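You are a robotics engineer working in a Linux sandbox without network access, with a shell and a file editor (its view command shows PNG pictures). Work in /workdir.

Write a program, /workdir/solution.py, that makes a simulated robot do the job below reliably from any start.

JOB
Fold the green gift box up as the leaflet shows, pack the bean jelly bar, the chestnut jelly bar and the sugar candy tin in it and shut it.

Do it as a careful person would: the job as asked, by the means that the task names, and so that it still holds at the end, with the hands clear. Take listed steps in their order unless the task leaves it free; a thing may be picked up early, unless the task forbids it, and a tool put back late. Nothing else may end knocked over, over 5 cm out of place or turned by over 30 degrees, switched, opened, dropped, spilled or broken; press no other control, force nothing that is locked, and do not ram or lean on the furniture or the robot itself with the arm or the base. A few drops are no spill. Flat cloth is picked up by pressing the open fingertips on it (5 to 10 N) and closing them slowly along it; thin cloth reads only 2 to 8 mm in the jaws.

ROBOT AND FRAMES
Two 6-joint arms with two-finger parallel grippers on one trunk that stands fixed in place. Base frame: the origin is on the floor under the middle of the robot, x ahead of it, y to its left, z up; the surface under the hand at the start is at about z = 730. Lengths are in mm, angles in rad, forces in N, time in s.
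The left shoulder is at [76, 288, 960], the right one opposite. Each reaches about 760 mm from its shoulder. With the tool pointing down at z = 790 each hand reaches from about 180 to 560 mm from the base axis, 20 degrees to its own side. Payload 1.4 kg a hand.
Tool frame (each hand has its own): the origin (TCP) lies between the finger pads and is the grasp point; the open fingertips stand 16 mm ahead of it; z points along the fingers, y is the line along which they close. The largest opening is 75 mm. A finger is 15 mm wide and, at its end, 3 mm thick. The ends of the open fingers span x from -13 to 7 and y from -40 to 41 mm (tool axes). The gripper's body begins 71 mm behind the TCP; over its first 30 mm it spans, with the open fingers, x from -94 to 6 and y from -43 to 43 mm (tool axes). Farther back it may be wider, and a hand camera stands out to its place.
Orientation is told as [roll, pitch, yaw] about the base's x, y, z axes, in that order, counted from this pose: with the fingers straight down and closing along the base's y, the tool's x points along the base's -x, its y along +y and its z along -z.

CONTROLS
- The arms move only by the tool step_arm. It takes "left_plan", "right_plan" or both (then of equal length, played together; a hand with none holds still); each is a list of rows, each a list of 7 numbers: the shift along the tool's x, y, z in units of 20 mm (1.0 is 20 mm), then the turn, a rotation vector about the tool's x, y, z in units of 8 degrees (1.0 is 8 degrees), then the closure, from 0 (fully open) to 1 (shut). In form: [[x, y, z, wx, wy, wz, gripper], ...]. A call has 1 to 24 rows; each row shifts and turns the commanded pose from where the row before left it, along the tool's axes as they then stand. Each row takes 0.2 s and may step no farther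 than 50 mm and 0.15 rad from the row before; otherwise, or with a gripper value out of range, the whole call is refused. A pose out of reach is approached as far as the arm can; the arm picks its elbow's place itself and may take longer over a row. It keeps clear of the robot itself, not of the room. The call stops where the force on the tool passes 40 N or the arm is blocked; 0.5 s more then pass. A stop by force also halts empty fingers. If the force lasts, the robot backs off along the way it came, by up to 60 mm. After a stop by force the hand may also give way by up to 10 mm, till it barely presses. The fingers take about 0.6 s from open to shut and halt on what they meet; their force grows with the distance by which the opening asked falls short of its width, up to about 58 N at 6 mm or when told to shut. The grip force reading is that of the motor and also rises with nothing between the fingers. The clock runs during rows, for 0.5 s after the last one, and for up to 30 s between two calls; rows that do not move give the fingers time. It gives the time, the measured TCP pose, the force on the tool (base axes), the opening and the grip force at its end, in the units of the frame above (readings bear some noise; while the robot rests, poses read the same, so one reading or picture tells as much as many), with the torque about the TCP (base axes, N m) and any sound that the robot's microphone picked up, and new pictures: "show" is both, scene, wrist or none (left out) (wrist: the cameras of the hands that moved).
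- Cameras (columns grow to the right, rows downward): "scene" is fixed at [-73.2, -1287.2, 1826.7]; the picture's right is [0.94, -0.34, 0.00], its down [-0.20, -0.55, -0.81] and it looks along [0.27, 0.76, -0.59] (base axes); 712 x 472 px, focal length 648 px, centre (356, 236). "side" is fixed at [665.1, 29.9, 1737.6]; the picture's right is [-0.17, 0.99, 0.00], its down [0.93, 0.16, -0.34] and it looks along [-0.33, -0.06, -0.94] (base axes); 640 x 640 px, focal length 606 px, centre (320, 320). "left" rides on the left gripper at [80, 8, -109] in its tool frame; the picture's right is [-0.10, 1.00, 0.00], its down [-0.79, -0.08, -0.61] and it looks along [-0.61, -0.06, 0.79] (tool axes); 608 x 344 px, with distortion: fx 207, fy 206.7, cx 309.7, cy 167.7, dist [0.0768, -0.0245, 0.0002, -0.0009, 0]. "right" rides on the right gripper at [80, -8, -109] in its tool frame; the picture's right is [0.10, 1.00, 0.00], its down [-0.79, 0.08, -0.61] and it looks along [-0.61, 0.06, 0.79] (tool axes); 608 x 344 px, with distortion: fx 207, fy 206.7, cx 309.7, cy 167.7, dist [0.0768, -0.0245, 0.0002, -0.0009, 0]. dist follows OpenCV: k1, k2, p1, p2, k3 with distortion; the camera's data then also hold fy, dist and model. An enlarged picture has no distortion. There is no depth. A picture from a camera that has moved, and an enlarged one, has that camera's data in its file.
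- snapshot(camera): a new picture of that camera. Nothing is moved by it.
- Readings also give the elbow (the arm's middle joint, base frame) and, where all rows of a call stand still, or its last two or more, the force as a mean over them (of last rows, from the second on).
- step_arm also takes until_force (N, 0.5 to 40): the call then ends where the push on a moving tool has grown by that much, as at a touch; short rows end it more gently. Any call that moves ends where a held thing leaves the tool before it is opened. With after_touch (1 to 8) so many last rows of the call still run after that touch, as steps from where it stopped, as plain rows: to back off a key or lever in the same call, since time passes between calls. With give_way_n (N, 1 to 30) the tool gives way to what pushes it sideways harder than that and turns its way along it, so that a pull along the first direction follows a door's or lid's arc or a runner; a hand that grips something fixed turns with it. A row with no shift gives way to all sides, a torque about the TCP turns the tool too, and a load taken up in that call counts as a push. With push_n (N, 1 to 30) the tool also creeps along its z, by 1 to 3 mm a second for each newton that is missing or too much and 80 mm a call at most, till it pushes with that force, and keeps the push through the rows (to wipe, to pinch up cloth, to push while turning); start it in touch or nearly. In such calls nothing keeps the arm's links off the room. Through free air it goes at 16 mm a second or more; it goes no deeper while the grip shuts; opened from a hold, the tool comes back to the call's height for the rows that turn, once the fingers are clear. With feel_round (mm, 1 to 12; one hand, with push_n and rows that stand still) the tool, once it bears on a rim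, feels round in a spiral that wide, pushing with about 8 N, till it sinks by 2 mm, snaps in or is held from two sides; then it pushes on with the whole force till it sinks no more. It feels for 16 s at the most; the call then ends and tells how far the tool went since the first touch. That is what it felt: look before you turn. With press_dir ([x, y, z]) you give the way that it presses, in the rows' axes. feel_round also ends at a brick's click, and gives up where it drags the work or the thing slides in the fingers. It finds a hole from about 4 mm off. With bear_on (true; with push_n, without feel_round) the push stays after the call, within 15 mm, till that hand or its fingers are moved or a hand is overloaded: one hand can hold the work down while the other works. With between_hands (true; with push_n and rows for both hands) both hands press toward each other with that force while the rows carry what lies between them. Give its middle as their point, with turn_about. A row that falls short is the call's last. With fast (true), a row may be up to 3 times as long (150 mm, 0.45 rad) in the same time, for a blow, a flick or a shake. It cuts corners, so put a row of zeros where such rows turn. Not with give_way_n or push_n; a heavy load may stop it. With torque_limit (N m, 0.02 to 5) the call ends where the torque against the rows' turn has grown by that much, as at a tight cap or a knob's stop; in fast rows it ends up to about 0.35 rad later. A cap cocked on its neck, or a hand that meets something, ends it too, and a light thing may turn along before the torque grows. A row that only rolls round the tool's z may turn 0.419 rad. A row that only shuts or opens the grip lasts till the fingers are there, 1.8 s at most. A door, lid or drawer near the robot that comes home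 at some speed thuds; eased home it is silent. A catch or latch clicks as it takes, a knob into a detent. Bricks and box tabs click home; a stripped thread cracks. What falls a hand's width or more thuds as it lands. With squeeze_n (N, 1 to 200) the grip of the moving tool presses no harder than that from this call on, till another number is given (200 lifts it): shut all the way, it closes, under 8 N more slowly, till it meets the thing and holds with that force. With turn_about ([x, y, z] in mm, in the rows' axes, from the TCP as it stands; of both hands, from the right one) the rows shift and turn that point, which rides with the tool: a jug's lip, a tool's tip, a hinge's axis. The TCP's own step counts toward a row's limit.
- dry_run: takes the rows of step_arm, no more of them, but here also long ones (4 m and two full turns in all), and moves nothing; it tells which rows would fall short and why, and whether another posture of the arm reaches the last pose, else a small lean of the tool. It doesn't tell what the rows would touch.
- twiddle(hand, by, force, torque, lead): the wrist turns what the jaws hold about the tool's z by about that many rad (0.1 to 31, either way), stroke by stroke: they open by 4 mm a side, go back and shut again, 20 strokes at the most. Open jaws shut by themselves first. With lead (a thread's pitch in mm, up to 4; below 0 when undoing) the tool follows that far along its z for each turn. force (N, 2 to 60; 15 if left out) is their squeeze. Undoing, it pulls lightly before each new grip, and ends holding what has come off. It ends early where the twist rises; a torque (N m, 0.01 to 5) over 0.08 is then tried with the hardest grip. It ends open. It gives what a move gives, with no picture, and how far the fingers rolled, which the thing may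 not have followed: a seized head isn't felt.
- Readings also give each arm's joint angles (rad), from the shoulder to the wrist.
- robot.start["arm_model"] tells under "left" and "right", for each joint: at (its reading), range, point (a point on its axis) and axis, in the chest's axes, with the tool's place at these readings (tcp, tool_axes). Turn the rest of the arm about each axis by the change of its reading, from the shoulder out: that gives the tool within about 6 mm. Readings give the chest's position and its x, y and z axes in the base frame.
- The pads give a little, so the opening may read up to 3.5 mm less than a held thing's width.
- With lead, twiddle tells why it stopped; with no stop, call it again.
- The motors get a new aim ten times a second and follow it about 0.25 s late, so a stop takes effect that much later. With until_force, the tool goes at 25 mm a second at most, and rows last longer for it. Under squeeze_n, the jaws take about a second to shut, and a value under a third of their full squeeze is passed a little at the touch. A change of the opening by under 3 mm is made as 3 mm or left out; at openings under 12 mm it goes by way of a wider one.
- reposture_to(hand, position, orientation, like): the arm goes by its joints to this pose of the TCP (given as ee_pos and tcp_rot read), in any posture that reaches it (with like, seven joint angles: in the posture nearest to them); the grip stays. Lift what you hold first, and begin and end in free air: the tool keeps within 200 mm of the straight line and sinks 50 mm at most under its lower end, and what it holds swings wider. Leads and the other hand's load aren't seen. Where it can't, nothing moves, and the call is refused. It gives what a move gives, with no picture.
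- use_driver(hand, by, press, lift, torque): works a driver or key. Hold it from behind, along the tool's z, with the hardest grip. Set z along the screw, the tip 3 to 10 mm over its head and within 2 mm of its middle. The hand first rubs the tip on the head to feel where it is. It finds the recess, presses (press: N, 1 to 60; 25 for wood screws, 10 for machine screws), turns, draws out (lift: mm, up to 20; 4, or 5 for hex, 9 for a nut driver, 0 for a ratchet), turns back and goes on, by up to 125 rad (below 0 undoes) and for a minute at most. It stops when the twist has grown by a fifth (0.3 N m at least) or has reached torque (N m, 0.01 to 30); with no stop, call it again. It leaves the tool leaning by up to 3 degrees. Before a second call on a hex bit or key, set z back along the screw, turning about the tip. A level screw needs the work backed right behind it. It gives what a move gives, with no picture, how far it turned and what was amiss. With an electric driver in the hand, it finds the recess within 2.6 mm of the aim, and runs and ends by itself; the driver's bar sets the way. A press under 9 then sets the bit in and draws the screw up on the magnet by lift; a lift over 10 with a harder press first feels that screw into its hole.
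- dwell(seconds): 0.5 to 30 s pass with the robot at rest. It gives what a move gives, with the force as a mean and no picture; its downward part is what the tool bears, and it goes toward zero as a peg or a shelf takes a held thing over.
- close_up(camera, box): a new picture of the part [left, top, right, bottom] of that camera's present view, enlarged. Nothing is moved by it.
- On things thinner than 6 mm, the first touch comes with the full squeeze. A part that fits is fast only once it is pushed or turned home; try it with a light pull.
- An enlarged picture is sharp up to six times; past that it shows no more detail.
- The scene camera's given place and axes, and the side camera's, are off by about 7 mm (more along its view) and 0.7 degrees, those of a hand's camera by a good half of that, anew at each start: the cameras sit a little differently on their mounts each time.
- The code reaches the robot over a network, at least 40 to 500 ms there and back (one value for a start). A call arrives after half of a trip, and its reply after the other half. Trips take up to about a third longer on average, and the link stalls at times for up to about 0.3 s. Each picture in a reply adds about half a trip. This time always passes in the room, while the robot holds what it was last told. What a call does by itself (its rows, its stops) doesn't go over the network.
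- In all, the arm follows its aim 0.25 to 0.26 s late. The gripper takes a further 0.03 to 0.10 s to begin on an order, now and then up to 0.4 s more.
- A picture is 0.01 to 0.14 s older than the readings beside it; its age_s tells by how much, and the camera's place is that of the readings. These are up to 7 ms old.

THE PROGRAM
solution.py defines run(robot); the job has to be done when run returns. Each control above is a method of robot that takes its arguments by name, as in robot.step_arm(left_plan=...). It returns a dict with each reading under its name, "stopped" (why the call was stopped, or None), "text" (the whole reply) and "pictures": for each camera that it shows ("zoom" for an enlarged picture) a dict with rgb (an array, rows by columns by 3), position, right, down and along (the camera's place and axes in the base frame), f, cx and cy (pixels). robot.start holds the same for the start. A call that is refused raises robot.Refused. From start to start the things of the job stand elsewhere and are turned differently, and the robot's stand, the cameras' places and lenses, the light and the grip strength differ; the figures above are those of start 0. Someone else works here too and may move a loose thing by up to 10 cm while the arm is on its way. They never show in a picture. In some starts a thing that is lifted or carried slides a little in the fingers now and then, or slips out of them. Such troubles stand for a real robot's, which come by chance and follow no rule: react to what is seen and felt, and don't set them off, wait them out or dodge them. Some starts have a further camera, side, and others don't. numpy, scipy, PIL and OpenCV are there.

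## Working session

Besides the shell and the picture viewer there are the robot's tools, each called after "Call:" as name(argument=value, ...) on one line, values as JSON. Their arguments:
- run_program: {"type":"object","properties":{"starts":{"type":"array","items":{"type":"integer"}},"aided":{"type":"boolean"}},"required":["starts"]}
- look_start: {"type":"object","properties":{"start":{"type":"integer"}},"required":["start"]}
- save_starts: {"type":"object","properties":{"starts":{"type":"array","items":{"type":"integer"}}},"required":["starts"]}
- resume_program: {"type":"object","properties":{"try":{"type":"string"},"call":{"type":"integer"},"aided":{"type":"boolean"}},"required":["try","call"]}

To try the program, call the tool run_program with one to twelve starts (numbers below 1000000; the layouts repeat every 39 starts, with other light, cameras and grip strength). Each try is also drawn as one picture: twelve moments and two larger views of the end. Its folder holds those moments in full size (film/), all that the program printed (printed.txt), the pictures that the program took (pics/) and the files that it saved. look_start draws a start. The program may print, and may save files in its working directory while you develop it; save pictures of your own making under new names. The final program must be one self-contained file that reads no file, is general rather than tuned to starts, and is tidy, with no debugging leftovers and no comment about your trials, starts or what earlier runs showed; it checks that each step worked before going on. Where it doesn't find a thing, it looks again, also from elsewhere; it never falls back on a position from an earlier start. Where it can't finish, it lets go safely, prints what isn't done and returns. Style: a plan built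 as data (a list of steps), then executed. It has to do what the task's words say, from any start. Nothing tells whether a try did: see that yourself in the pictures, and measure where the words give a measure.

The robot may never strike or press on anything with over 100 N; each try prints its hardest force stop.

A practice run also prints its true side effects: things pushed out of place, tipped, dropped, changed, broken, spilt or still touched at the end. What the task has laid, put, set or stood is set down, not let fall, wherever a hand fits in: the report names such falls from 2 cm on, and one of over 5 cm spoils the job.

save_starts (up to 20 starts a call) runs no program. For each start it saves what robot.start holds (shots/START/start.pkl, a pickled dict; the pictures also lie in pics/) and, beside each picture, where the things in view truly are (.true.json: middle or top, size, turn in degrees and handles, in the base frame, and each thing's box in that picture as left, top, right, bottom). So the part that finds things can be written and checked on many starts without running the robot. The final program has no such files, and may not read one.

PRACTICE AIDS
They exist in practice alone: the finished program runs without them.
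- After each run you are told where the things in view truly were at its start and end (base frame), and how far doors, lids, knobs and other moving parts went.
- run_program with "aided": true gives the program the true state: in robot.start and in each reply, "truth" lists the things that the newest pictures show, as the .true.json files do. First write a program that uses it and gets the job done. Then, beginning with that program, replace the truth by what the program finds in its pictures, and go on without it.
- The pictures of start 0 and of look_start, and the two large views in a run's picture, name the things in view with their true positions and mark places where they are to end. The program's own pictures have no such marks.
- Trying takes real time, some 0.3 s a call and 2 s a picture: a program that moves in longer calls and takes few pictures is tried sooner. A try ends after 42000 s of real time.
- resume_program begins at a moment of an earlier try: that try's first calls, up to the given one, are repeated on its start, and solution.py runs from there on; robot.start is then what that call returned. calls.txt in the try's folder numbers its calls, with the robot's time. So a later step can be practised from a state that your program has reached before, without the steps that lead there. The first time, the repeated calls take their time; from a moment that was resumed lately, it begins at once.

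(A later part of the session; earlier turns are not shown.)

```bash
cd /workdir && cat src/[a-y]_*.py > solution.py && python3 -m py_compile solution.py && python3 dev/unused.py solution.py; cp solution.py tmp/final_104.py; wc solution.py; cat src/j_plan.py; cat src/i_fold.py
```

```text
[('def', 'run')] 163 5 1924
  1924  12725 100758 solution.py
# ---------------------------------------------------------------- the plan
# In the bench frame the box's left side is the far one, its right side the near one, and the lid lies to the right.

# After its action the box is measured from above that y, with guesses at how the folds have changed.
# A step that is not vital is passed over once its tries are spent.
Step = namedtuple("Step", "title done action y guesses tries vital", defaults=[None, (), 4, True])

FAR_SIDE = (Line("left", (81.5, 25), (1, 0), -90, 15), "left side", 41.2)
NEAR_SIDE = (Line("right", (-81.5, -25), (-1, 0), 90, 20), "right side", 41.2)
FAR_WING = (Line("right", (77, -170), (1, 0), 90, 15), "left lid wing", 33)
NEAR_WING = (Line("left", (-77, -156), (-1, 0), -90, 20), "right lid wing", 33)
FLAP = (Line("right", (28, -208.7), (0, -1), 0, 0), "lid flap", 32.6)
BACK_WALL = (Line("right", (15, -59.2), (0, -1), 0, 0), "back wall", 149.5)
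FRONT_WALL = Line("left", (45, 59.1), (0, 1), 0, 0)
HANDLE = Line("left", (-82, 20), (-1, 0), -90, 15)


def anywhere(name, low, high):
    return [{name: angle} for angle in range(low, high + 1, 4)]


ROLLED = [{"front wall": wall, "wall top": bend / 2, "inner wall": bend / 2}
          for wall, bend in [(90, 180), (90, 160), *product(range(10, 91, 10), range(0, 141, 20))]]
RAISED = [{"back wall": wall, "lid": lid} for wall, lid in product(range(0, 57, 4), range(0, 37, 6))]
CLOSED = [{"back wall": wall, "lid": lid} for wall, lid in product(range(88, 29, -6), range(94, -1, -7))]
FIND_SWEETS = [Step(f"find the {name}", call("knows", name), call("seek", name)) for name in SWEETS]


def tidy(station):
    return FIND_SWEETS + [Step(f"set the {name} aside", call("lies_ready", name, station), call("set_aside", name, station),
                               tries=5, vital=False) for name in SWEETS]


def lay(station, tolerance):
    return Step("lay the box within reach", call("stationed", station, tolerance), call("place", station, HANDLE),
                -45, tries=7, vital=False)


def loosen(flap, action, y):
    return Step(f"loosen the {flap[1]}", call("liftable", *flap), action, y, anywhere(flap[1], 0, 24), 6, False)


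def fold(name, least, action, y):
    guesses = anywhere(name, -20 * ("ear" in name), 116)
    if "side" in name:
        guesses = [{**guess, name.replace("side", "front ear"): ear, name.replace("side", "back ear"): ear}
                   for guess in guesses for ear in (0, -10, -20, 88)]
    return Step(f"fold the {name}", call("bent", name, least), action, y, guesses, 6)


def ears(end, least, hand, spot, angle):
    return [fold(f"{side} {end} ear", least, call("tuck", hand, f"{side} {end} ear", spot, angle, 6), 0) for side in HANDS]


def touch_up(*steps):
    return [step._replace(tries=2, vital=False) for step in steps]


# A back ear that stands open lies over the back wall and keeps it down.
CLOSE_EARS = touch_up(*ears("back", 83, "left", (0, -170), 160))

# Each stage is a list of steps; the first of them that is not done is the next to be taken.
PLAN = [
    [Step("find the box", call("surveyed"), call("survey"))],
    [*tidy(0), lay(0, 10)],
    [*tidy(0), lay(0, 14),
     loosen(FAR_SIDE, call("heave", Line("right", (81.5, -12), (-1, 0), 90, 20), 204.2, (107, 12), 46, 7), 0),
     fold("left side", 78, call("sweep", *FAR_SIDE, 135, (0, -25), 148, 8), 0),
     loosen(NEAR_SIDE, call("rock", Line("left", (83, 25), (1, 0), -90, 25), "right side", (-103, -25), 54, 0.9), 0),
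     fold("right side", 78, call("sweep", *NEAR_SIDE, 135, (0, 25), 148, 8), 0)],
    [*tidy(0), lay(0, 14), *ears("front", 72, "left", (0, -80), 148), *ears("back", 72, "right", (0, 85), 157)],
    [*tidy(0), lay(0, 14),
     Step("loosen the front wall", call("bent", "front wall", 5),
          call("rock", Line("right", (-82, -19), (-1, 0), 90, 30), "front wall", (-10, 76), 46), 0, anywhere("front wall", 0, 32)),
     *touch_up(fold("left side", 82, call("sweep", *FAR_SIDE, 55, (0, -35), 100), 0),
               fold("right side", 82, call("sweep", *NEAR_SIDE, 55, (0, 35), 100), 0)),
     Step("roll the front wall in", call("rolled"), call("roll", FRONT_WALL, (12, -42)), 0, ROLLED),
     Step("seat the tabs", call("seated"), call("seat", FRONT_WALL), 0, ROLLED)],
    [*tidy(1), lay(1, 6)],
    [*tidy(1), lay(1, 14),
     loosen(FAR_WING, call("heave", Line("left", (77, -156), (-1, 0), -90, 25), 187, (97, -182), 48, 6), -90),
     loosen(NEAR_WING, call("rock", Line("left", (53, -55.8), (0, 1), 0, 0), "right lid wing", (-94, -172), 56, 1), -90),
     fold("left lid wing", 88, call("sweep", *FAR_WING, 110, (-30, -125), 156, 8), -90),
     fold("right lid wing", 88, call("sweep", *NEAR_WING, 110, (15, -194), 152, 8), -90)],
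    [*tidy(1), lay(1, 14), *CLOSE_EARS,
     Step("loosen the back wall", call("lid_lifted"),
          call("rock", Line("left", (-82, 18), (-1, 0), -90, 30), "back wall", (-5, -75), 48), -90, RAISED),
     fold("lid flap", 52, call("sweep", *FLAP, 115, (-22, -152), 119, 3, 55, 40), -90)],
    [*tidy(2), lay(2, 14),
     fold("back wall", 25, call("sweep", *BACK_WALL, 200, (-10, 10), 86, 3, 45, 35), 0)._replace(guesses=RAISED)],
    [*FIND_SWEETS, lay(2, 22),
     *(Step(f"pack the {name}", call("packed", name), call("pack", name), 0, tries=7) for name in SWEETS)],
    [Step("shut the box", call("lowered", 164), call("shut", Line("right", (0, -59.2), (0, -1), 0, 0)), 0, CLOSED, 6),
     Step("press the lid home", call("is_shut"), call("level_lid", "left"), 0, CLOSED)],
]


def attempt(job, action):
    """Whether the action ran to its end; if it is cut short, the hands are taken away."""
    try:
        action(job)
    except Halted:
        job.let_go()
        return False
    return True


def take(job, step):
    """Act, then measure the result."""
    attempt(job, step.action)
    for _ in range(3):
        if step.y is None or attempt(job, call("watch", step.y, step.guesses)):
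            break


def complete(job, stage):
    """Work through a stage; returns the step that could not be done, if there is one."""
    tries = Counter()
    while True:
        step = next((step for step in stage if (step.vital or tries[step.title] < step.tries) and not step.done(job)), None)
        if step is None or tries[step.title] == step.tries:
            return step
        tries[step.title] += 1
        take(job, step)


def run(robot):
    job = Job(robot)
    failed = next(filter(None, (complete(job, stage) for stage in PLAN)), None)
    job.let_go()
    print(f"Not done: could not {failed.title}, nor do what follows." if failed else "The box is folded, packed and shut.")
# ---------------------------------------------------------------- folding

# A line on the table in the bench frame, with the hand that works across it and how that hand is turned.
Line = namedtuple("Line", "hand point outward yaw tilt")
# A hand's path; steer, if given, yields it piece by piece, according to where the hand has got to.
Stroke = namedtuple("Stroke", "path speed hold steer", defaults=[0, None])


def underside(radius, fold):
    """A point under a flap that is folded so far, as out from its crease + up * 1j."""
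    return (radius - 0.5j * CARD) * cis(fold) + 0.5j * CARD


def braced(pin, path):
    """The aims with which a pinning finger leans against the other hand's pushes."""
    return [pin._replace(force=pin.force - 0.55 * target.force * (1, 1, 0)) for target in path]


class Job(Packer):
    levelled = False

    def bent(self, name, least):
        return self.folds[name] >= least

    def stationed(self, index, tolerance):
        """Whether the box lies at that station, to within so many mm and half as many degrees."""
        offset = inverse(self.stations[index]) @ self.box
        return np.hypot(offset[0, 3] / 2, offset[1, 3]) < tolerance and abs(yaw_of(offset)) < tolerance / 2

    def overhangs(self, line, length):
        """Whether an edge so far out from the line juts out over the table's."""
        return carry(self.bench, vec(*line.point, 0) + length * vec(*line.outward, 0))[0] < self.front

    def liftable(self, line, name, length):
        """Whether a finger can get under that flap."""
        return self.bent(name, 6) or self.overhangs(line, length)

    def lid_lifted(self):
        """Whether a finger can get under the lid's flap."""
        return carry(panel_frames(frame(), self.folds)["lid flap"], (241, 0, 0))[2] > 8

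    def place(self, index, wall):
        """Bring the box nearer to that station: by the wall if it stands, else by its face."""
        poses = between(level(self.box), self.stations[index])
        if self.bent("right side", 70):
            self.alone(wall.hand, self.handling(wall, [[pose @ inverse(poses[0]) for pose in poses]]))
        else:
            poses = poses[:len(poses) // 2 + 1] if len(poses) > 9 else poses
            self.slide(poses)
        self.note_box(poses[-1])

    def slide(self, poses):
        """With a fingertip of each hand on the flat blank, slide and turn it through these poses."""
        paths = {}
        for hand, spot in zip(HANDS, slide_spots(poses, self.front)):
            places = np.array([carry(pose, spot) for pose in poses]) - (0, 0, TABLE)
            drags = 2.2 * unit(np.gradient(places, axis=0) + 1e-6)
            paths[hand] = [self.rig.eased(hand, aim(WORLD, place, 0, (-5, 18 * HANDS[hand]), 0, drag + (0, 0, -5)))
                           for place, drag in zip(places, drags)]
        self.travel(**{hand: raised(path[0], 12) for hand, path in paths.items()})
        self.move(40, **{hand: [path[0]._replace(force=-5 * UP)] for hand, path in paths.items()})
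        goals = {hand: self.rig.reached(hand).place + path[-1].place - path[0].place for hand, path in paths.items()}
        self.move(60, **paths)
        lags = {hand: np.clip(goal - self.rig.reached(hand).place, -15, 15) * (1, 1, 0) for hand, goal in goals.items()}
        self.move(30, **{hand: [path[-1]._replace(place=path[-1].place + lags[hand])] for hand, path in paths.items()})
        self.move(40, **{hand: [path[-1]._replace(force=-5 * UP), raised(path[-1], 12)] for hand, path in paths.items()})

    def work(self, hand, strokes, spot, shapes=(), press=18, before=0):
        """Pin the card at spot with the other hand while this one makes its strokes, so many of them before the pin is set."""
        rig, holder = self.rig, OTHER[hand]
        strokes = [stroke._replace(path=[rig.eased(hand, target) for target in stroke.path]) for stroke in strokes]
        keys = [target for stroke in strokes for target in stroke.path[::2] + stroke.path[-1:]][:24]
        arm = [rig.bulk(hand, target) for target in keys]
        card = [blank_cloud(*shape) for shape in [(self.box, self.folds), *shapes][before:]]
        card += [] if self.leaflet is None else [carry(self.leaflet, LEAFLET)]
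        place = carry(self.bench, (*spot, CARD)[:3])
        press = min(press, SHOULDER_TORQUE / np.linalg.norm(place[:2] - SHOULDERS[holder]))
        lift = 35 if before else 14
        pins = rig.postures(holder, place, -press * UP, np.vstack(arm + [points - lift * UP for points in (arm[0], arm[-1])] + card))
        pin = next((pin for pin in pins if not rig.collides({hand: keys, holder: [lifted(raised(pin, 0), lift)] + braced(pin, keys[1:])})), pins[0])
        touch, above = raised(pin, 0), lifted(raised(pin, 0), lift)
        self.travel(**{hand: strokes[0].path[0], holder: above})
        for k, (path, speed, hold, steer) in enumerate(strokes):
            if k == before:
                self.move(50, **{holder: [touch, pin]})
            for piece in steer() if steer else [path]:
                counter = braced(pin, piece) if k >= before else [above] * len(piece)
                self.move(speed, **{hand: [rig.eased(hand, target) for target in piece], holder: counter})
            if hold:
                rig.wait(hold)
        self.move(50, **{holder: [touch, above]})

    def pad(self, line, place, lean, gap, force=0j, finger=1):
        """An aim for the outer (1) or inner (-1) finger pad; place and force are given as out from the line + up * 1j."""
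        outward = vec(*line.outward, 0)
        side = finger * np.sign(rz(line.yaw)[:, 1] @ outward)
        return self.at(vec(*line.point, place.imag) + place.real * outward, line.yaw,
                       (lean * outward - line.tilt * rz(line.yaw)[:, 0])[:2], gap, force.real * outward + force.imag * UP, side)

    def heave(self, line, length, spot, angle, bite):
        """Pin a lying flap and lift the far edge of the blank by friction, so that the flap's crease takes a set."""
        jutting = self.overhangs(line, length)

        def pose(fold, inward, onward, clear=0.0):
            lean = 8 - 0.6 * fold
            force = complex(-inward, max(onward, 0) if jutting else onward) * cis(fold)
            return self.pad(line, underside(length + clear, fold) - 7 * jutting * cis(90 - lean), lean, 64, force)

        load = 0.2 + 200 / length
        hinge = about(carry(self.bench, (*line.point, 0)), turn(self.bench[:3, :3] @ np.cross((*line.outward, 0), UP) * np.radians(angle)))
        self.work(line.hand, [
            Stroke([raised(pose(0, 0, 0, 6), 12), pose(0, 0, -3, 4), pose(0, bite + 1, -4), pose(0, bite, -3)], 40),
            Stroke([pose(fold, bite, load * min(1, fold / 13)) for fold in (0.3, 1, 3, *np.linspace(8, angle, 6))], 45),
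            Stroke([pose(2 * angle / 3, bite, load), pose(angle / 3, bite, 0), pose(angle / 3, 0, 0), pose(angle / 3, 0, 0, 20)], 80),
        ], spot, [(hinge @ self.box, self.folds)])

    def alone(self, hand, strokes):
        """Make strokes with one hand while the other stays out of the way."""
        self.park(OTHER[hand])
        self.travel(**{hand: self.rig.eased(hand, strokes[0].path[0])})
        for path, speed, hold, _ in strokes:
            self.move(speed, **{hand: [self.rig.eased(hand, target) for target in path]})
            if hold:
                self.rig.wait(hold)

    def handling(self, wall, legs, follow=1.0):
        """Strokes that pinch a standing wall, take it through each leg's motions and let go."""
        def pose(motion, gap, height=20):
            target = self.pad(wall, height * 1j, 0, gap, finger=0)
            return target._replace(place=carry(motion, target.place), axes=turn(follow * rotvec(motion[:3, :3])) @ target.axes)

        still, shut, last = frame(), CARD - 2.2, legs[-1][-1]
        return ([Stroke([pose(still, 44, 55), pose(still, 44), pose(still, shut)], 50, 0.5)]
                + [Stroke([pose(motion, shut) for motion in leg], 60, 0.5) for leg in legs]
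                + [Stroke([pose(last, 30), pose(last, 30, 60)], 70)])

    def rock(self, wall, name, spot, angle, follow=0.7):
        """Tip the box by a standing wall over the crease of a flap that stays down, so that the crease takes a set."""
        pivot, axis = carry(self.box, PANELS[name][1]), -self.box[:3, :3] @ np.radians(PANELS[name][2])
        legs = [[about(pivot, turn(tip * axis)) for tip in tips] for tips in (np.linspace(0, angle, 6), np.linspace(angle, 5, 4))]
        self.work(wall.hand, self.handling(wall, legs, follow), spot, [(legs[0][-1] @ self.box, self.folds)], 14)

    def sweep(self, line, name, length, torque, spot, end, hold=0, scoop=15, gap=64):
        """Put a finger, leaning by scoop, under a flap that stands off the table and fold the flap to end."""
        aloft = name == "lid flap" and self.folds[name] < 15
        start, overlap, floor = 18 if aloft else self.folds[name], max(13, length / 8), 3.5
        if self.overhangs(line, length):
            scoop, floor = 25, -12
        elif start < 11 and length < 50:
            end, hold = 52, 0  # with so little hold on the flap, it is only loosened further

        def pose(fold, clear=0.0, load=1.0, ground=floor, climb=0.0, gap=gap):
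            """The edge clings to the pad till the flap is steep; only then can the finger slide down on it."""
            lean = np.interp(fold, (20, 75), (scoop, 15))
            lever = np.interp(fold, (75 - lean, 90 - lean), (length, length - overlap))
            slant = cis(max(fold, 90 - lean))
            first, most = (min((underside(length, part).imag - ground) / slant.imag, overlap) for part in (start, fold))
            depth = min(most, np.interp(fold + scoop, (65, 90), (max(first, length / 8), overlap)))
            rise = min(80 - fold, lean + 5) if fold < 90 - lean else 90 - fold + climb
            force = load * torque / (lever * cis(fold + rise).imag)
            return self.pad(line, underside(length, fold) - depth * slant + clear, lean, gap, -force * cis(-rise))

        def miss(target):
            offset = self.bench[:3, :3].T @ (carry(self.rig.tool(line.hand), target.point) - target.place)
            return complex(offset[:2] @ line.outward, offset[2])

        def steer():
            ground = floor + 0.5 + (np.clip(miss(entry).imag, -3, 4) if grounded else 0)
            fold, load, climb, folds = start, 0.9, 0.0, np.arange(start, 181, 2)
            for _ in range(16):
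                goal = min(end, fold + 20)
                yield [pose(part, 0, load, ground, climb) for part in (fold + 3, (fold + goal) / 2, goal)]
                fold = min(folds, key=lambda part: abs(miss(pose(part, 0, 0, ground))))
                load = np.clip(load + (goal - fold) * min(length, 60) ** 2 / (1500 * torque), 0.2, 1.8)
                radius = abs(miss(self.pad(line, 0.5j * CARD, 0, gap)))
                climb = np.interp(radius, (17, 21.5), (30, 0))  # a finger that slides to the crease is turned back toward the edge
                if fold > end - 4:
                    break

        back, away, entry = min(end, 100), scoop * 2 / 3, pose(start, 0 if aloft else 6, 0)
        grounded = floor > 0 and entry.place[2] < TABLE + 4
        # Where the flap is carried aloft by the lid, the jaws open wider for the other finger to pass over it.
        approach = [raised(pose(start, clear, 0, gap=64 if aloft else gap), height)
                    for clear, height in ((away + 2, 14), (away, floor + 5), (0 if aloft else 6, floor + 5))]
        self.work(line.hand, [
            Stroke(approach + [raised(entry, floor + 4), entry._replace(force=-2 * grounded * UP)], 40),
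            Stroke([pose(fold) for fold in np.linspace(start, end, 20)], max(30, length / 3), hold, steer),
            Stroke([pose(fold, 0, load) for fold, load in zip(np.linspace(end, back, 4), (0.5, 0.4, 0.3, 0.2))]
                   + [pose(back - 25, 8, 0), raised(pose(back - 25, 12, 0), length + 15)], 60),
        ], spot, [(self.box, {**self.folds, "back wall": 0, name: fold}) for fold in (min(end, 90), end)], before=int(aloft))

    def tuck(self, hand, name, spot, end, hold=0):
        """Swing a standing ear inward, pushing low on it with the flat or the back of the shut fingers."""
        u, v = np.sign(PANELS[name][1][:2])
        upright = {**self.folds, PANELS[name][0]: 86}

        def pose(most, fold, clear=0.0, force=1.1):
            T = inverse(self.bench) @ panel_frames(self.box, {**upright, name: fold})[name]
            outward = unit(vec(*-T[:2, 2], 0))
            yaw = -u * np.clip(v * (fold - 90), 0, most)
            back, flat = rz(yaw).T[:2]
            place = carry(T, (u * 94, v * 94, 0)) + outward * (7 * abs(outward @ back) + 3.5 * abs(outward @ flat) + clear)
            return self.at(place, yaw, (3 * outward + 12 * (outward @ flat) * flat)[:2], 0, -force * outward)

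        start = self.folds[name]
        most = max((65, 55, 45, 35), key=lambda most: min(1.5, *(self.rig.room(hand, pose(most, fold)) for fold in (start, end))))
        self.work(hand, [
            Stroke([pose(most, start - 15, 12, 0)] + [pose(most, fold) for fold in np.linspace(start, end, 17)], 40, hold),
            Stroke([pose(most, end - 20, 0, 0.7), pose(most, 100, 0, 0), pose(most, 80, 4, 0), raised(pose(most, 80, 6, 0), 60)], 60),
        ], spot, [(self.box, {**self.folds, name: end})], 14)

    def roll(self, line, spot):
        """Raise the front wall, bend the inner wall over it with one finger and pinch it home against the other."""
        wall, bend = self.folds["front wall"], self.folds["wall top"] + self.folds["inner wall"]

        def pose(wall, bend, push, clear=0.0):
            way, top = wall + bend, underside(40.9, wall)
            lean = np.interp(way, (60, 130, 180, 210), (35, 20, 18, 0))
            edge = 40.9 * cis(wall) + 6.9 * cis(wall + min(0.8 * bend, 90)) + underside(39.4, way)
            tip = edge - min(13, edge.imag - 3) * cis(max(way, 101 - lean)) + np.interp(way, (120, 180), (3, 0)) + clear
            gap = np.interp(bend, (0, 30, 80, 120), (-6, 10, 6, 0)) + (top - tip).real / cis(lean).real
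            force = push * cis(90 + max(way, 90))
            return self.pad(line, tip, lean, max(gap, 0), complex(min(force.real, 0), force.imag), -1)

        def astride(gap, outer=CARD / 2, force=0j):
            return self.pad(line, outer - gap + 9j, 0, gap, force, -1)

        def behind(fold, push, clear=0.0):
            return self.pad(line, underside(28, fold) + clear, 35, JAWS, push * cis(fold + 90))

        over = [(90, 12, 2.5), (90, 26, 4.5), (90, 45, 5.2), (90, 60, 5.6), (90, 75, 6), (90, 90, 7)]
        down = [(86, 75, 3.5), (88, 90, 6), (88, 100, 7), (89, 115, 7.5), (90, 130, 8.5)]
        if bend < 80:
            paths = [[pose(wall, bend, 0, 12), pose(wall, bend, 0)] + [pose(fold, bend, 1) for fold in np.linspace(wall + 12, 90, 8)]
                     + [pose(*stage) for stage in over if stage[1] > bend], [pose(86, 70, 2), pose(80, 50, 0)]]
        else:  # an inner wall that is already bent so far must get past the ears before it is pressed on
            down = [stage for stage in down if stage[1] >= min(bend + 15, 130)]
            paths = [[behind(wall, 0, 22), behind(wall, 0)] + [behind(*stage) for stage in np.linspace((wall, 2), (88, 4.5), 5)],
                     [pose(88, bend - 10, 0)._replace(force=behind(88, 4.5).force)]]
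        paths.append([pose(*stage) for stage in down] + [astride(28, force=-8j), astride(24, force=-2j)])
        self.rig.clicks = 0
        self.work(line.hand, list(map(Stroke, paths, (40, 30, 25))), spot,
                  [(self.box, {**self.folds, "front wall": 90, "wall top": top, "inner wall": 0}) for top in (45, 90)])
        if self.rig.reached(line.hand).place[2] > TABLE + 33:
            raise Halted("the inner wall did not go down")
        self.park(OTHER[line.hand])
        self.move(20, **{line.hand: [astride(6, -0.5)] * 8})
        self.seat(line, False)

    def clasp(self, hand, pinch, wide):
        """Pinch the rolled wall till its tabs catch and it no longer springs back against the opened fingers."""
        for _ in range(8):
            self.move(20, **{hand: [pinch] * 8 + [wide]})
            if self.rig.reply[hand + "_grip_force"] < 0.7:
                break

    def seat(self, line, afresh=True):
        """Pinch the rolled wall while the other hand presses on its crown, then open the pinch: the tabs click home."""
        rig, hand, presser = self.rig, line.hand, OTHER[line.hand]
        pinch, wide = (self.pad(line, outer - gap + 14j, 0, gap, 0j, -1) for gap, outer in ((6, -0.5), (26, 6.5)))
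        place = carry(self.bench, (np.clip(self.front + 24 - self.bench[0, 3], -62, -25), 56, 46))
        force = min(20, SHOULDER_TORQUE / np.linalg.norm(place[:2] - SHOULDERS[presser]))
        presses = rig.postures(presser, place, -force * UP, np.vstack([rig.bulk(hand, target) for target in (pinch, raised(wide, 56))]))
        press = next((press for press in presses if not rig.collides({hand: [pinch] * 2, presser: [raised(press, 58), press]})), presses[0])
        if afresh:
            self.park(presser)
            self.travel(**{hand: raised(wide, 56)})
        self.move(40, **{hand: [wide, pinch, pinch]})
        if rig.gap(hand) < 7:
            raise Halted("the rolled wall is not in the jaws")
        self.travel(**{presser: raised(press, 58)})
        for _ in range(4):
            self.move(40, {"squeeze_n": 6}, **{hand: [pinch] * 3})
            self.move(40, **{presser: [raised(press, 0), press, press]})
            self.move(40, **{hand: [pinch._replace(force=-10 * UP)] * 4})
            self.move(40, {"squeeze_n": 200}, **{hand: [pinch, wide]})
            if rig.clicks:
                break
            self.move(40, **{presser: [raised(press, 52)]})
        if rig.clicks:
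            homes = {hand: rig.eased(hand, self.at((line.point[0], 52, 45), 0, (0, 0), 0, -22 * UP)), presser: press._replace(place=place - 2 * self.bench[:3, 1])}
            self.move(60, **{hand: [raised(wide, 55), raised(homes[hand], 55)], presser: [raised(press, 52), raised(homes[presser], 52)]})
            self.move(40, **{hand: [raised(home, 0), home] for hand, home in homes.items()})
            rig.wait(6)
        else:
            self.clasp(hand, pinch, wide)
        self.move(60, **{hand: [raised(target, 0), raised(target, 60)] for hand, target in rig.aims.items()})

    def rolled(self):
        return self.folds["front wall"] > 70 and self.folds["wall top"] + self.folds["inner wall"] > 135

    def shut(self, line):
        """Lower the lid with one finger while the next backs the box; the other hand pins the box, then tucks the flap in."""
        rig, hand, helper = self.rig, line.hand, OTHER[line.hand]
        wall, lid, flap = (self.folds[name] for name in ("back wall", "lid", "lid flap"))

        def on_lid(wall, lid, push, clear=0.0):
            way = wall + lid
            overlap, slant = np.interp(way, (50, 80, 135), (16, 20, 48.7)), cis(max(way, 68))
            tip = 40.8 * cis(wall) + underside(108.7, way) - overlap * slant + np.interp(way, (120, 155), (3, 0))
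            return self.pad(line, tip + clear, 37, 68, push * slant * cis(108), -1)

        def astride(lid, push, backing=0.0):
            target = self.pad(line, 2.3 + 30j, 34 - 0.9 * (lid - 66), 68, complex(-backing, -push))
            return through(target, self.pad(line, -57 + 30j, 0, 0).place)

        def on_flap(lid, fold, push, clear=0.0):
            way = 90 + lid + fold
            tip = 40.8j + 108.7 * cis(90 + lid) + underside(24.5, way) - (clear + 1.5) * cis(way + 90)
            return self.pad(line, tip, -52, 0, push * cis(way + 95), 0)

        def pin(push=0.0):
            return self.pad(line, -114.5 + 45j, -42, 0, push + 0.7 - 15j, 0)

        def lid_height():
            return carry(rig.tool(hand), swing[0].point)[2] - TABLE

        swing = ([on_lid(wall, lid, 0, 20)] + [on_lid(fold, lid + 5, 1.3) for fold in np.linspace(wall, 90, 7)]
                 + [on_lid(90, fold, 3.2) for fold in np.linspace(lid + 12, 63, 9)])
        self.travel(**{hand: swing[0], helper: raised(pin(), 58)})
        self.folds.update({"back wall": 50, "lid": 45})  # as the lid will stand if it springs back
        self.move(30, **{helper: [raised(pin(), 0), pin()]})
        self.move(55, **{hand: swing, helper: [pin(np.linalg.norm(target.force[:2])) for target in swing]})
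        aside = [raised(pin(), 47), self.pad(line, -144 + 52j, -52, 0, 0j, 0), self.pad(line, -142 + 90j, -52, 0, 0j, 0), on_flap(62, flap, 0, 6)]
        self.move(40, **{hand: [astride(62, 1.6)] * 4, helper: aside})
        firm = np.interp(flap, (52, 75), (5, 3.9))
        for part in ([(62, flap, 0.6), (62, flap + 8, 1.5), (62, 80, 0.6 * firm), (62, 92, 0.85 * firm)],
                     [(62, 102, 0.95 * firm)], [(63, 110, firm)], [(69, 108, 0.95 * firm), (76, 104, 0.9 * firm)]):
            trim = np.clip((rig.aims[helper].place - rig.reached(helper).place)[2], -9, 5)
            targets = [lifted(on_flap(*stage), trim) for stage in part]
            self.move(15, **{helper: targets, hand: [astride(stage[0], np.interp(stage[0], (62, 69), (0.8, 3.5)), 0.85 * np.linalg.norm(target.force[:2]))
                                                     for stage, target in zip(part, targets)]})
        self.move(20, **{helper: [on_flap(76, 95, 0), on_flap(74, 80, 0, 25)], hand: [astride(79, 4)] * 2})
        for push in (4.5, 5, 6, 7):
            if not 48.5 < lid_height() < 58:
                break
            self.move(20, **{hand: [astride(79, push)]})
        if lid_height() < 52:
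            rig.wait(10)
        self.move(20, **{hand: [astride(79, 2), astride(79, 0), astride(70, 0)]})
        self.move(40, **{hand: [self.pad(line, 8 + 75j, 20, 68), self.pad(line, 130 + 110j, 20, 68)]})

    def level_lid(self, hand):
        """Press the lid down with one finger till the other rests on the front wall."""
        press = self.at((0, 48.5, 45), 0, (0, 0), 11, -7 * UP)
        self.alone(hand, [Stroke([raised(press, 90), raised(press, 0), press], 30, 20), Stroke([raised(press, 0), raised(press, 70)], 20)])
        self.levelled = True

    def lowered(self, least):
        return self.folds["back wall"] + self.folds["lid"] > least

    def is_shut(self):
        return self.levelled and self.lowered(174)
```

Call:
run_program(starts=[29,30,31,32,33])

```text
start 29: the program ran to its end; ended at 1304 s after 568 calls; force stops 0; side effects: none; picture: runs/104_start29/film.png
truly, at the start (base frame, mm): green gift box middle [359.0, 83.0, 731.0], turned -81.0 degrees; bean jelly bar middle [470.0, 242.0, 739.0], turned 11.0 degrees; green gift box inside top [361.0, 83.0, 733.0], turned -81.0 degrees; chestnut jelly bar middle [266.0, 238.0, 739.0], turned 26.0 degrees; sugar candy tin middle [436.0, -169.0, 739.0], turned 148.0 degrees; green gift box right front ear middle [294.0, -30.0, 731.0], turned to -0.0 degrees (shut 90.0, open 0.0); green gift box left back ear middle [422.0, 195.0, 731.0], turned to 0.0 degrees (shut 90.0, open 0.0); green gift box right side middle [374.0, -18.0, 731.0], turned to 0.0 degrees (shut 90.0, open 0.0); green gift box left side middle [344.0, 184.0, 731.0], turned to 0.0 degrees (shut 90.0, open 0.0); green gift box wall top middle [257.0, 67.0, 731.0], turned to -0.0 degrees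 (shut 90.0, open 0.0); green gift box inner wall middle [233.0, 64.0, 731.0], turned to 0.0 degrees (shut 90.0, open 0.0); green gift box front wall middle [280.0, 71.0, 731.0], turned to -0.0 degrees (shut 90.0, open 0.0); green gift box left lid wing middle [500.0, 197.0, 731.0], turned to 0.0 degrees (shut 90.0, open 0.0); green gift box left front ear middle [263.0, 171.0, 731.0], turned to -0.0 degrees (shut 90.0, open 0.0); gift box leaflet middle [663.0, 372.0, 863.0], turned -81.0 degrees; green gift box right back ear middle [452.0, -6.0, 731.0], turned to 0.0 degrees (shut 90.0, open 0.0)
truly, at the end (base frame, mm): green gift box middle [419.0, 93.0, 731.0], turned 167.0 degrees; bean jelly bar middle [440.0, 64.0, 742.0], turned -13.0 degrees; green gift box inside top [418.0, 92.0, 733.0], turned 167.0 degrees; chestnut jelly bar middle [450.0, 104.0, 742.0], turned -13.0 degrees; sugar candy tin middle [379.0, 98.0, 742.0], turned 147.0 degrees; green gift box right front ear middle [377.0, 160.0, 752.0], turned to 89.5 degrees (shut 90.0, open 0.0); green gift box wall top middle [431.0, 148.0, 773.0], turned to 86.4 degrees (shut 90.0, open 0.0); green gift box front wall middle [432.0, 151.0, 752.0], turned to 89.3 degrees (shut 90.0, open 0.0); green gift box lid flap middle [429.0, 140.0, 757.0], turned to 86.3 degrees (shut 90.0, open 0.0); green gift box inner wall middle [430.0, 144.0, 753.0], turned to 92.6 degrees (shut 90.0, open 0.0); green gift box right lid wing middle [343.0, 106.0, 758.0], turned to 92.0 degrees (shut 90.0, open 0.0); green gift box right side middle [339.0, 111.0, 752.0], turned to 89.6 degrees (shut 90.0, open 0.0); green gift box lid middle [417.0, 86.0, 773.0], turned to 92.9 degrees (shut 90.0, open 0.0); green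 gift box left front ear middle [486.0, 135.0, 752.0], turned to 89.5 degrees (shut 90.0, open 0.0); green gift box right back ear middle [350.0, 52.0, 752.0], turned to 89.3 degrees (shut 90.0, open 0.0); green gift box left lid wing middle [491.0, 72.0, 758.0], turned to 98.5 degrees (shut 90.0, open 0.0)
truly, parts that move: green gift box right front ear turns from 90 (shut) to 0 (open) degrees: -0 at the start, -20.8 to 150.7 on the way, 89.5 at the end; green gift box left back ear turns from 90 (shut) to 0 (open) degrees: 0 at the start, -17.4 to 157.3 on the way, 89.3 at the end; green gift box right side turns from 90 (shut) to 0 (open) degrees: 0 at the start, -0.1 to 143.3 on the way, 89.6 at the end; green gift box left side turns from 90 (shut) to 0 (open) degrees: 0 at the start, 0 to 142.1 on the way, 89.4 at the end; green gift box wall top turns from 90 (shut) to 0 (open) degrees: -0 at the start, -0 to 95.1 on the way, 86.4 at the end; green gift box inner wall turns from 90 (shut) to 0 (open) degrees: 0 at the start, 0 to 109.5 on the way, 92.6 at the end; green gift box front wall turns from 90 (shut) to 0 (open) degrees: -0 at the start, -0 to 90.7 on the way, 89.3 at the end; green gift box left lid wing turns from 90 (shut) to 0 (open) degrees: 0 at the start, 0 to 166.6 on the way, 98.5 at the end
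The box is folded, packed and shut.

start 30: the program ran to its end; ended at 1386 s after 628 calls; force stops 0; side effects: none; picture: runs/104_start30/film.png
truly, at the start (base frame, mm): green gift box middle [494.0, 1.0, 731.0], turned -42.0 degrees; bean jelly bar middle [514.0, 310.0, 739.0], turned -162.0 degrees; green gift box inside top [495.0, 2.0, 733.0], turned -42.0 degrees; chestnut jelly bar middle [377.0, 189.0, 739.0], turned 26.0 degrees; sugar candy tin middle [489.0, -228.0, 739.0], turned -5.0 degrees; green gift box left side middle [418.0, 69.0, 731.0], turned to 0.0 degrees (shut 90.0, open 0.0); green gift box left back ear middle [471.0, 128.0, 731.0], turned to 0.0 degrees (shut 90.0, open 0.0); green gift box left front ear middle [364.0, 8.0, 731.0], turned to -0.0 degrees (shut 90.0, open 0.0); green gift box left lid wing middle [530.0, 179.0, 731.0], turned to 0.0 degrees (shut 90.0, open 0.0); green gift box back wall middle [547.0, 61.0, 731.0], turned to -0.0 degrees (shut 90.0, open 0.0); green gift box inner wall middle [409.0, -94.0, 731.0], turned to 0.0 degrees (shut 90.0, open 0.0); green gift box front wall middle [441.0, -58.0, 731.0], turned to -0.0 degrees (shut 90.0, open 0.0); green gift box lid middle [597.0, 116.0, 731.0], turned to -0.0 degrees (shut 90.0, open 0.0); green gift box wall top middle [425.0, -76.0, 731.0], turned to -0.0 degrees (shut 90.0, open 0.0); green gift box lid flap middle [643.0, 169.0, 731.0], turned to 0.0 degrees (shut 90.0, open 0.0); green gift box right front ear middle [516.0, -127.0, 731.0], turned to -0.0 degrees (shut 90.0, open 0.0)
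truly, at the end (base frame, mm): green gift box middle [427.0, 101.0, 731.0], turned 167.0 degrees; bean jelly bar middle [451.0, 69.0, 742.0], turned 167.0 degrees; green gift box inside top [427.0, 99.0, 733.0], turned 167.0 degrees; chestnut jelly bar middle [459.0, 109.0, 742.0], turned -13.0 degrees; sugar candy tin middle [389.0, 104.0, 742.0], turned -30.0 degrees; green gift box right front ear middle [384.0, 167.0, 752.0], turned to 89.5 degrees (shut 90.0, open 0.0); green gift box wall top middle [439.0, 155.0, 773.0], turned to 82.2 degrees (shut 90.0, open 0.0); green gift box front wall middle [440.0, 159.0, 752.0], turned to 89.3 degrees (shut 90.0, open 0.0); green gift box lid flap middle [437.0, 147.0, 757.0], turned to 86.6 degrees (shut 90.0, open 0.0); green gift box inner wall middle [438.0, 152.0, 753.0], turned to 96.7 degrees (shut 90.0, open 0.0); green gift box right lid wing middle [353.0, 113.0, 758.0], turned to 97.7 degrees (shut 90.0, open 0.0); green gift box right side middle [347.0, 118.0, 752.0], turned to 89.3 degrees (shut 90.0, open 0.0); green gift box lid middle [425.0, 94.0, 773.0], turned to 92.7 degrees (shut 90.0, open 0.0); green gift box left front ear middle [494.0, 143.0, 752.0], turned to 89.5 degrees (shut 90.0, open 0.0); green gift box right back ear middle [358.0, 59.0, 752.0], turned to 89.3 degrees (shut 90.0, open 0.0); green gift box back wall middle [414.0, 42.0, 752.0], turned to 86.9 degrees (shut 90.0, open 0.0)
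truly, parts that move: green gift box left side turns from 90 (shut) to 0 (open) degrees: 0 at the start, 0 to 138.8 on the way, 89 at the end; green gift box left back ear turns from 90 (shut) to 0 (open) degrees: 0 at the start, -9.4 to 156.9 on the way, 89.3 at the end; green gift box left front ear turns from 90 (shut) to 0 (open) degrees: -0 at the start, -9.4 to 149 on the way, 89.5 at the end; green gift box left lid wing turns from 90 (shut) to 0 (open) degrees: 0 at the start, 0 to 159.9 on the way, 94.8 at the end; green gift box back wall turns from 90 (shut) to 0 (open) degrees: -0 at the start, -2 to 90.6 on the way, 86.9 at the end; green gift box inner wall turns from 90 (shut) to 0 (open) degrees: 0 at the start, 0 to 109 on the way, 96.7 at the end; green gift box front wall turns from 90 (shut) to 0 (open) degrees: -0 at the start, -0 to 90.6 on the way, 89.3 at the end; green gift box lid turns from 90 (shut) to 0 (open) degrees: -0 at the start, -1.9 to 92.7 on the way, 92.7 at the end
The box is folded, packed and shut.

start 31: the program ran to its end; ended at 1222 s after 567 calls; force stops 0; side effects: none; picture: runs/104_start31/film.png
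truly, at the start (base frame, mm): green gift box middle [391.0, 17.0, 731.0], turned -90.0 degrees; bean jelly bar middle [461.0, 312.0, 739.0], turned 81.0 degrees; green gift box inside top [392.0, 17.0, 733.0], turned -90.0 degrees; chestnut jelly bar middle [510.0, 189.0, 739.0], turned 83.0 degrees; sugar candy tin middle [342.0, -170.0, 739.0], turned 104.0 degrees; green gift box right front ear middle [308.0, -85.0, 731.0], turned to -0.0 degrees (shut 90.0, open 0.0); green gift box right side middle [390.0, -85.0, 731.0], turned to 0.0 degrees (shut 90.0, open 0.0); green gift box front wall middle [311.0, 17.0, 731.0], turned to -0.0 degrees (shut 90.0, open 0.0); green gift box left front ear middle [310.0, 119.0, 731.0], turned to -0.0 degrees (shut 90.0, open 0.0); green gift box left side middle [391.0, 119.0, 731.0], turned to 0.0 degrees (shut 90.0, open 0.0); green gift box wall top middle [287.0, 17.0, 731.0], turned to -0.0 degrees (shut 90.0, open 0.0); green gift box inner wall middle [263.0, 18.0, 731.0], turned to -0.0 degrees (shut 90.0, open 0.0); green gift box right back ear middle [469.0, -86.0, 731.0], turned to 0.0 degrees (shut 90.0, open 0.0); green gift box left back ear middle [470.0, 118.0, 731.0], turned to 0.0 degrees (shut 90.0, open 0.0); green gift box back wall middle [470.0, 16.0, 731.0], turned to -0.0 degrees (shut 90.0, open 0.0); green gift box right lid wing middle [547.0, -76.0, 731.0], turned to 0.0 degrees (shut 90.0, open 0.0)
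truly, at the end (base frame, mm): green gift box middle [431.0, 89.0, 731.0], turned 167.0 degrees; green gift box inside top [431.0, 87.0, 733.0], turned 167.0 degrees; sugar candy tin middle [393.0, 93.0, 742.0], turned 101.0 degrees; green gift box right front ear middle [390.0, 156.0, 752.0], turned to 89.5 degrees (shut 90.0, open 0.0); green gift box wall top middle [444.0, 144.0, 773.0], turned to 87.6 degrees (shut 90.0, open 0.0); green gift box front wall middle [445.0, 147.0, 752.0], turned to 89.3 degrees (shut 90.0, open 0.0); green gift box lid flap middle [442.0, 135.0, 756.0], turned to 86.3 degrees (shut 90.0, open 0.0); green gift box inner wall middle [443.0, 140.0, 753.0], turned to 91.4 degrees (shut 90.0, open 0.0); green gift box right lid wing middle [357.0, 102.0, 758.0], turned to 96.0 degrees (shut 90.0, open 0.0); green gift box right side middle [352.0, 108.0, 752.0], turned to 90.0 degrees (shut 90.0, open 0.0); green gift box lid middle [430.0, 82.0, 772.0], turned to 93.1 degrees (shut 90.0, open 0.0); green gift box left front ear middle [499.0, 130.0, 752.0], turned to 89.5 degrees (shut 90.0, open 0.0); green gift box right back ear middle [362.0, 48.0, 752.0], turned to 89.3 degrees (shut 90.0, open 0.0); green gift box left lid wing middle [503.0, 67.0, 758.0], turned to 97.5 degrees (shut 90.0, open 0.0); green gift box back wall middle [417.0, 30.0, 752.0], turned to 86.9 degrees (shut 90.0, open 0.0); green gift box left side middle [511.0, 70.0, 752.0], turned to 89.0 degrees (shut 90.0, open 0.0)
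truly, parts that move: green gift box right front ear turns from 90 (shut) to 0 (open) degrees: -0 at the start, -22.8 to 148.8 on the way, 89.5 at the end; green gift box right side turns from 90 (shut) to 0 (open) degrees: 0 at the start, 0 to 144 on the way, 90 at the end; green gift box front wall turns from 90 (shut) to 0 (open) degrees: -0 at the start, -0 to 90.6 on the way, 89.3 at the end; green gift box left front ear turns from 90 (shut) to 0 (open) degrees: -0 at the start, -11.8 to 150.3 on the way, 89.5 at the end; green gift box left side turns from 90 (shut) to 0 (open) degrees: 0 at the start, 0 to 139.9 on the way, 89 at the end; green gift box wall top turns from 90 (shut) to 0 (open) degrees: -0 at the start, -0.1 to 92.4 on the way, 87.6 at the end; green gift box inner wall turns from 90 (shut) to 0 (open) degrees: -0 at the start, -0 to 109.1 on the way, 91.4 at the end; green gift box right back ear turns from 90 (shut) to 0 (open) degrees: 0 at the start, -22.7 to 154.4 on the way, 89.3 at the end
The box is folded, packed and shut.

start 32: the program ran to its end; ended at 1386 s after 646 calls; force stops 0; side effects: none; picture: runs/104_start32/film.png
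truly, at the start (base frame, mm): green gift box middle [439.0, -15.0, 731.0], turned 16.0 degrees; bean jelly bar middle [254.0, 166.0, 739.0], turned 83.0 degrees; green gift box inside top [439.0, -14.0, 733.0], turned 16.0 degrees; chestnut jelly bar middle [401.0, 292.0, 739.0], turned 33.0 degrees; sugar candy tin middle [449.0, -297.0, 739.0], turned 136.0 degrees; green gift box left side middle [341.0, -44.0, 731.0], turned to 0.0 degrees (shut 90.0, open 0.0); green gift box lid flap middle [376.0, 200.0, 731.0], turned to 0.0 degrees (shut 90.0, open 0.0); green gift box left front ear middle [364.0, -122.0, 731.0], turned to -0.0 degrees (shut 90.0, open 0.0); green gift box lid middle [395.0, 133.0, 731.0], turned to -0.0 degrees (shut 90.0, open 0.0); green gift box left lid wing middle [307.0, 109.0, 731.0], turned to 0.0 degrees (shut 90.0, open 0.0); green gift box left back ear middle [319.0, 32.0, 731.0], turned to 0.0 degrees (shut 90.0, open 0.0); green gift box front wall middle [462.0, -92.0, 731.0], turned to -0.0 degrees (shut 90.0, open 0.0); green gift box right lid wing middle [483.0, 161.0, 731.0], turned to 0.0 degrees (shut 90.0, open 0.0); green gift box wall top middle [468.0, -115.0, 731.0], turned to -0.0 degrees (shut 90.0, open 0.0); green gift box back wall middle [416.0, 61.0, 731.0], turned to -0.0 degrees (shut 90.0, open 0.0); green gift box inner wall middle [475.0, -137.0, 731.0], turned to 0.0 degrees (shut 90.0, open 0.0)
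truly, at the end (base frame, mm): green gift box middle [416.0, 98.0, 731.0], turned 167.0 degrees; bean jelly bar middle [437.0, 69.0, 742.0], turned -12.0 degrees; green gift box inside top [415.0, 96.0, 733.0], turned 167.0 degrees; sugar candy tin middle [375.0, 104.0, 742.0], turned 163.0 degrees; green gift box right front ear middle [373.0, 165.0, 752.0], turned to 89.5 degrees (shut 90.0, open 0.0); green gift box wall top middle [428.0, 153.0, 773.0], turned to 89.8 degrees (shut 90.0, open 0.0); green gift box front wall middle [429.0, 156.0, 752.0], turned to 89.3 degrees (shut 90.0, open 0.0); green gift box lid flap middle [426.0, 145.0, 756.0], turned to 86.2 degrees (shut 90.0, open 0.0); green gift box inner wall middle [427.0, 149.0, 752.0], turned to 89.2 degrees (shut 90.0, open 0.0); green gift box right lid wing middle [341.0, 110.0, 758.0], turned to 93.6 degrees (shut 90.0, open 0.0); green gift box right side middle [336.0, 116.0, 752.0], turned to 89.3 degrees (shut 90.0, open 0.0); green gift box lid middle [414.0, 91.0, 772.0], turned to 93.1 degrees (shut 90.0, open 0.0); green gift box right back ear middle [347.0, 56.0, 752.0], turned to 89.3 degrees (shut 90.0, open 0.0); green gift box back wall middle [403.0, 39.0, 752.0], turned to 86.9 degrees (shut 90.0, open 0.0); green gift box left lid wing middle [489.0, 77.0, 758.0], turned to 95.2 degrees (shut 90.0, open 0.0); green gift box left side middle [496.0, 80.0, 752.0], turned to 89.1 degrees (shut 90.0, open 0.0)
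truly, parts that move: green gift box left side turns from 90 (shut) to 0 (open) degrees: 0 at the start, 0 to 141.7 on the way, 89.1 at the end; green gift box lid flap turns from 90 (shut) to 0 (open) degrees: 0 at the start, 0 to 117.2 on the way, 86.2 at the end; green gift box left front ear turns from 90 (shut) to 0 (open) degrees: -0 at the start, -16.4 to 148.8 on the way, 89.5 at the end; green gift box lid turns from 90 (shut) to 0 (open) degrees: -0 at the start, -2.1 to 93.1 on the way, 93.1 at the end; green gift box left lid wing turns from 90 (shut) to 0 (open) degrees: 0 at the start, -0.1 to 160.9 on the way, 95.2 at the end; green gift box left back ear turns from 90 (shut) to 0 (open) degrees: 0 at the start, -16.4 to 156.4 on the way, 89.3 at the end; green gift box front wall turns from 90 (shut) to 0 (open) degrees: -0 at the start, -0 to 90.6 on the way, 89.3 at the end; green gift box right lid wing turns from 90 (shut) to 0 (open) degrees: 0 at the start, 0 to 157.8 on the way, 93.6 at the end
The box is folded, packed and shut.

start 33: the program ran to its end; ended at 2152 s after 1046 calls; force stops 0; side effects: none; picture: runs/104_start33/film.png
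truly, at the start (base frame, mm): green gift box middle [436.0, -94.0, 731.0], turned -75.0 degrees; bean jelly bar middle [337.0, 227.0, 739.0], turned 60.0 degrees; green gift box inside top [438.0, -94.0, 733.0], turned -75.0 degrees; chestnut jelly bar middle [509.0, 180.0, 739.0], turned 23.0 degrees; sugar candy tin middle [288.0, -254.0, 739.0], turned 101.0 degrees; green gift box left side middle [411.0, 5.0, 731.0], turned to 0.0 degrees (shut 90.0, open 0.0); green gift box left front ear middle [332.0, -16.0, 731.0], turned to -0.0 degrees (shut 90.0, open 0.0); green gift box left back ear middle [487.0, 24.0, 731.0], turned to 0.0 degrees (shut 90.0, open 0.0); green gift box inner wall middle [313.0, -126.0, 731.0], turned to 0.0 degrees (shut 90.0, open 0.0); green gift box wall top middle [336.0, -120.0, 731.0], turned to -0.0 degrees (shut 90.0, open 0.0); green gift box front wall middle [359.0, -114.0, 731.0], turned to -0.0 degrees (shut 90.0, open 0.0); green gift box right front ear middle [383.0, -213.0, 731.0], turned to -0.0 degrees (shut 90.0, open 0.0); green gift box left lid wing middle [565.0, 34.0, 731.0], turned to 0.0 degrees (shut 90.0, open 0.0); green gift box right side middle [462.0, -193.0, 731.0], turned to 0.0 degrees (shut 90.0, open 0.0); green gift box back wall middle [514.0, -74.0, 731.0], turned to -0.0 degrees (shut 90.0, open 0.0); green gift box lid middle [586.0, -55.0, 731.0], turned to -0.0 degrees (shut 90.0, open 0.0)
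truly, at the end (base frame, mm): green gift box middle [456.0, -28.0, 731.0], turned 163.0 degrees; bean jelly bar middle [442.0, 66.0, 739.0], turned -19.0 degrees; green gift box inside top [456.0, -30.0, 733.0], turned 163.0 degrees; chestnut jelly bar middle [449.0, 103.0, 739.0], turned -13.0 degrees; sugar candy tin middle [380.0, 100.0, 739.0], turned 64.0 degrees; green gift box back wall middle [439.0, -86.0, 752.0], turned to 86.9 degrees (shut 90.0, open 0.0); green gift box right back ear middle [384.0, -65.0, 752.0], turned to 89.3 degrees (shut 90.0, open 0.0); green gift box left back ear middle [496.0, -99.0, 752.0], turned to 89.3 degrees (shut 90.0, open 0.0); green gift box right front ear middle [419.0, 42.0, 752.0], turned to 89.5 degrees (shut 90.0, open 0.0); green gift box lid middle [454.0, -35.0, 772.0], turned to 93.2 degrees (shut 90.0, open 0.0); green gift box wall top middle [473.0, 25.0, 773.0], turned to 89.1 degrees (shut 90.0, open 0.0); green gift box right lid wing middle [382.0, -10.0, 757.0], turned to 92.6 degrees (shut 90.0, open 0.0); green gift box front wall middle [474.0, 29.0, 752.0], turned to 89.3 degrees (shut 90.0, open 0.0); green gift box right side middle [378.0, -4.0, 752.0], turned to 89.7 degrees (shut 90.0, open 0.0); green gift box inner wall middle [471.0, 22.0, 752.0], turned to 89.9 degrees (shut 90.0, open 0.0); green gift box lid flap middle [470.0, 17.0, 756.0], turned to 86.1 degrees (shut 90.0, open 0.0)
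truly, parts that move: green gift box left side turns from 90 (shut) to 0 (open) degrees: 0 at the start, -0.1 to 141 on the way, 89.1 at the end; green gift box left front ear turns from 90 (shut) to 0 (open) degrees: -0 at the start, -14.1 to 149 on the way, 89.5 at the end; green gift box left back ear turns from 90 (shut) to 0 (open) degrees: 0 at the start, -14 to 155.1 on the way, 89.3 at the end; green gift box inner wall turns from 90 (shut) to 0 (open) degrees: 0 at the start, 0 to 108.6 on the way, 89.9 at the end; green gift box wall top turns from 90 (shut) to 0 (open) degrees: -0 at the start, -0 to 97.5 on the way, 89.1 at the end; green gift box front wall turns from 90 (shut) to 0 (open) degrees: -0 at the start, -0 to 90.6 on the way, 89.3 at the end; green gift box right front ear turns from 90 (shut) to 0 (open) degrees: -0 at the start, -25.2 to 147.5 on the way, 89.5 at the end; green gift box left lid wing turns from 90 (shut) to 0 (open) degrees: 0 at the start, 0 to 154.9 on the way, 91.6 at the end
The box is folded, packed and shut.
```

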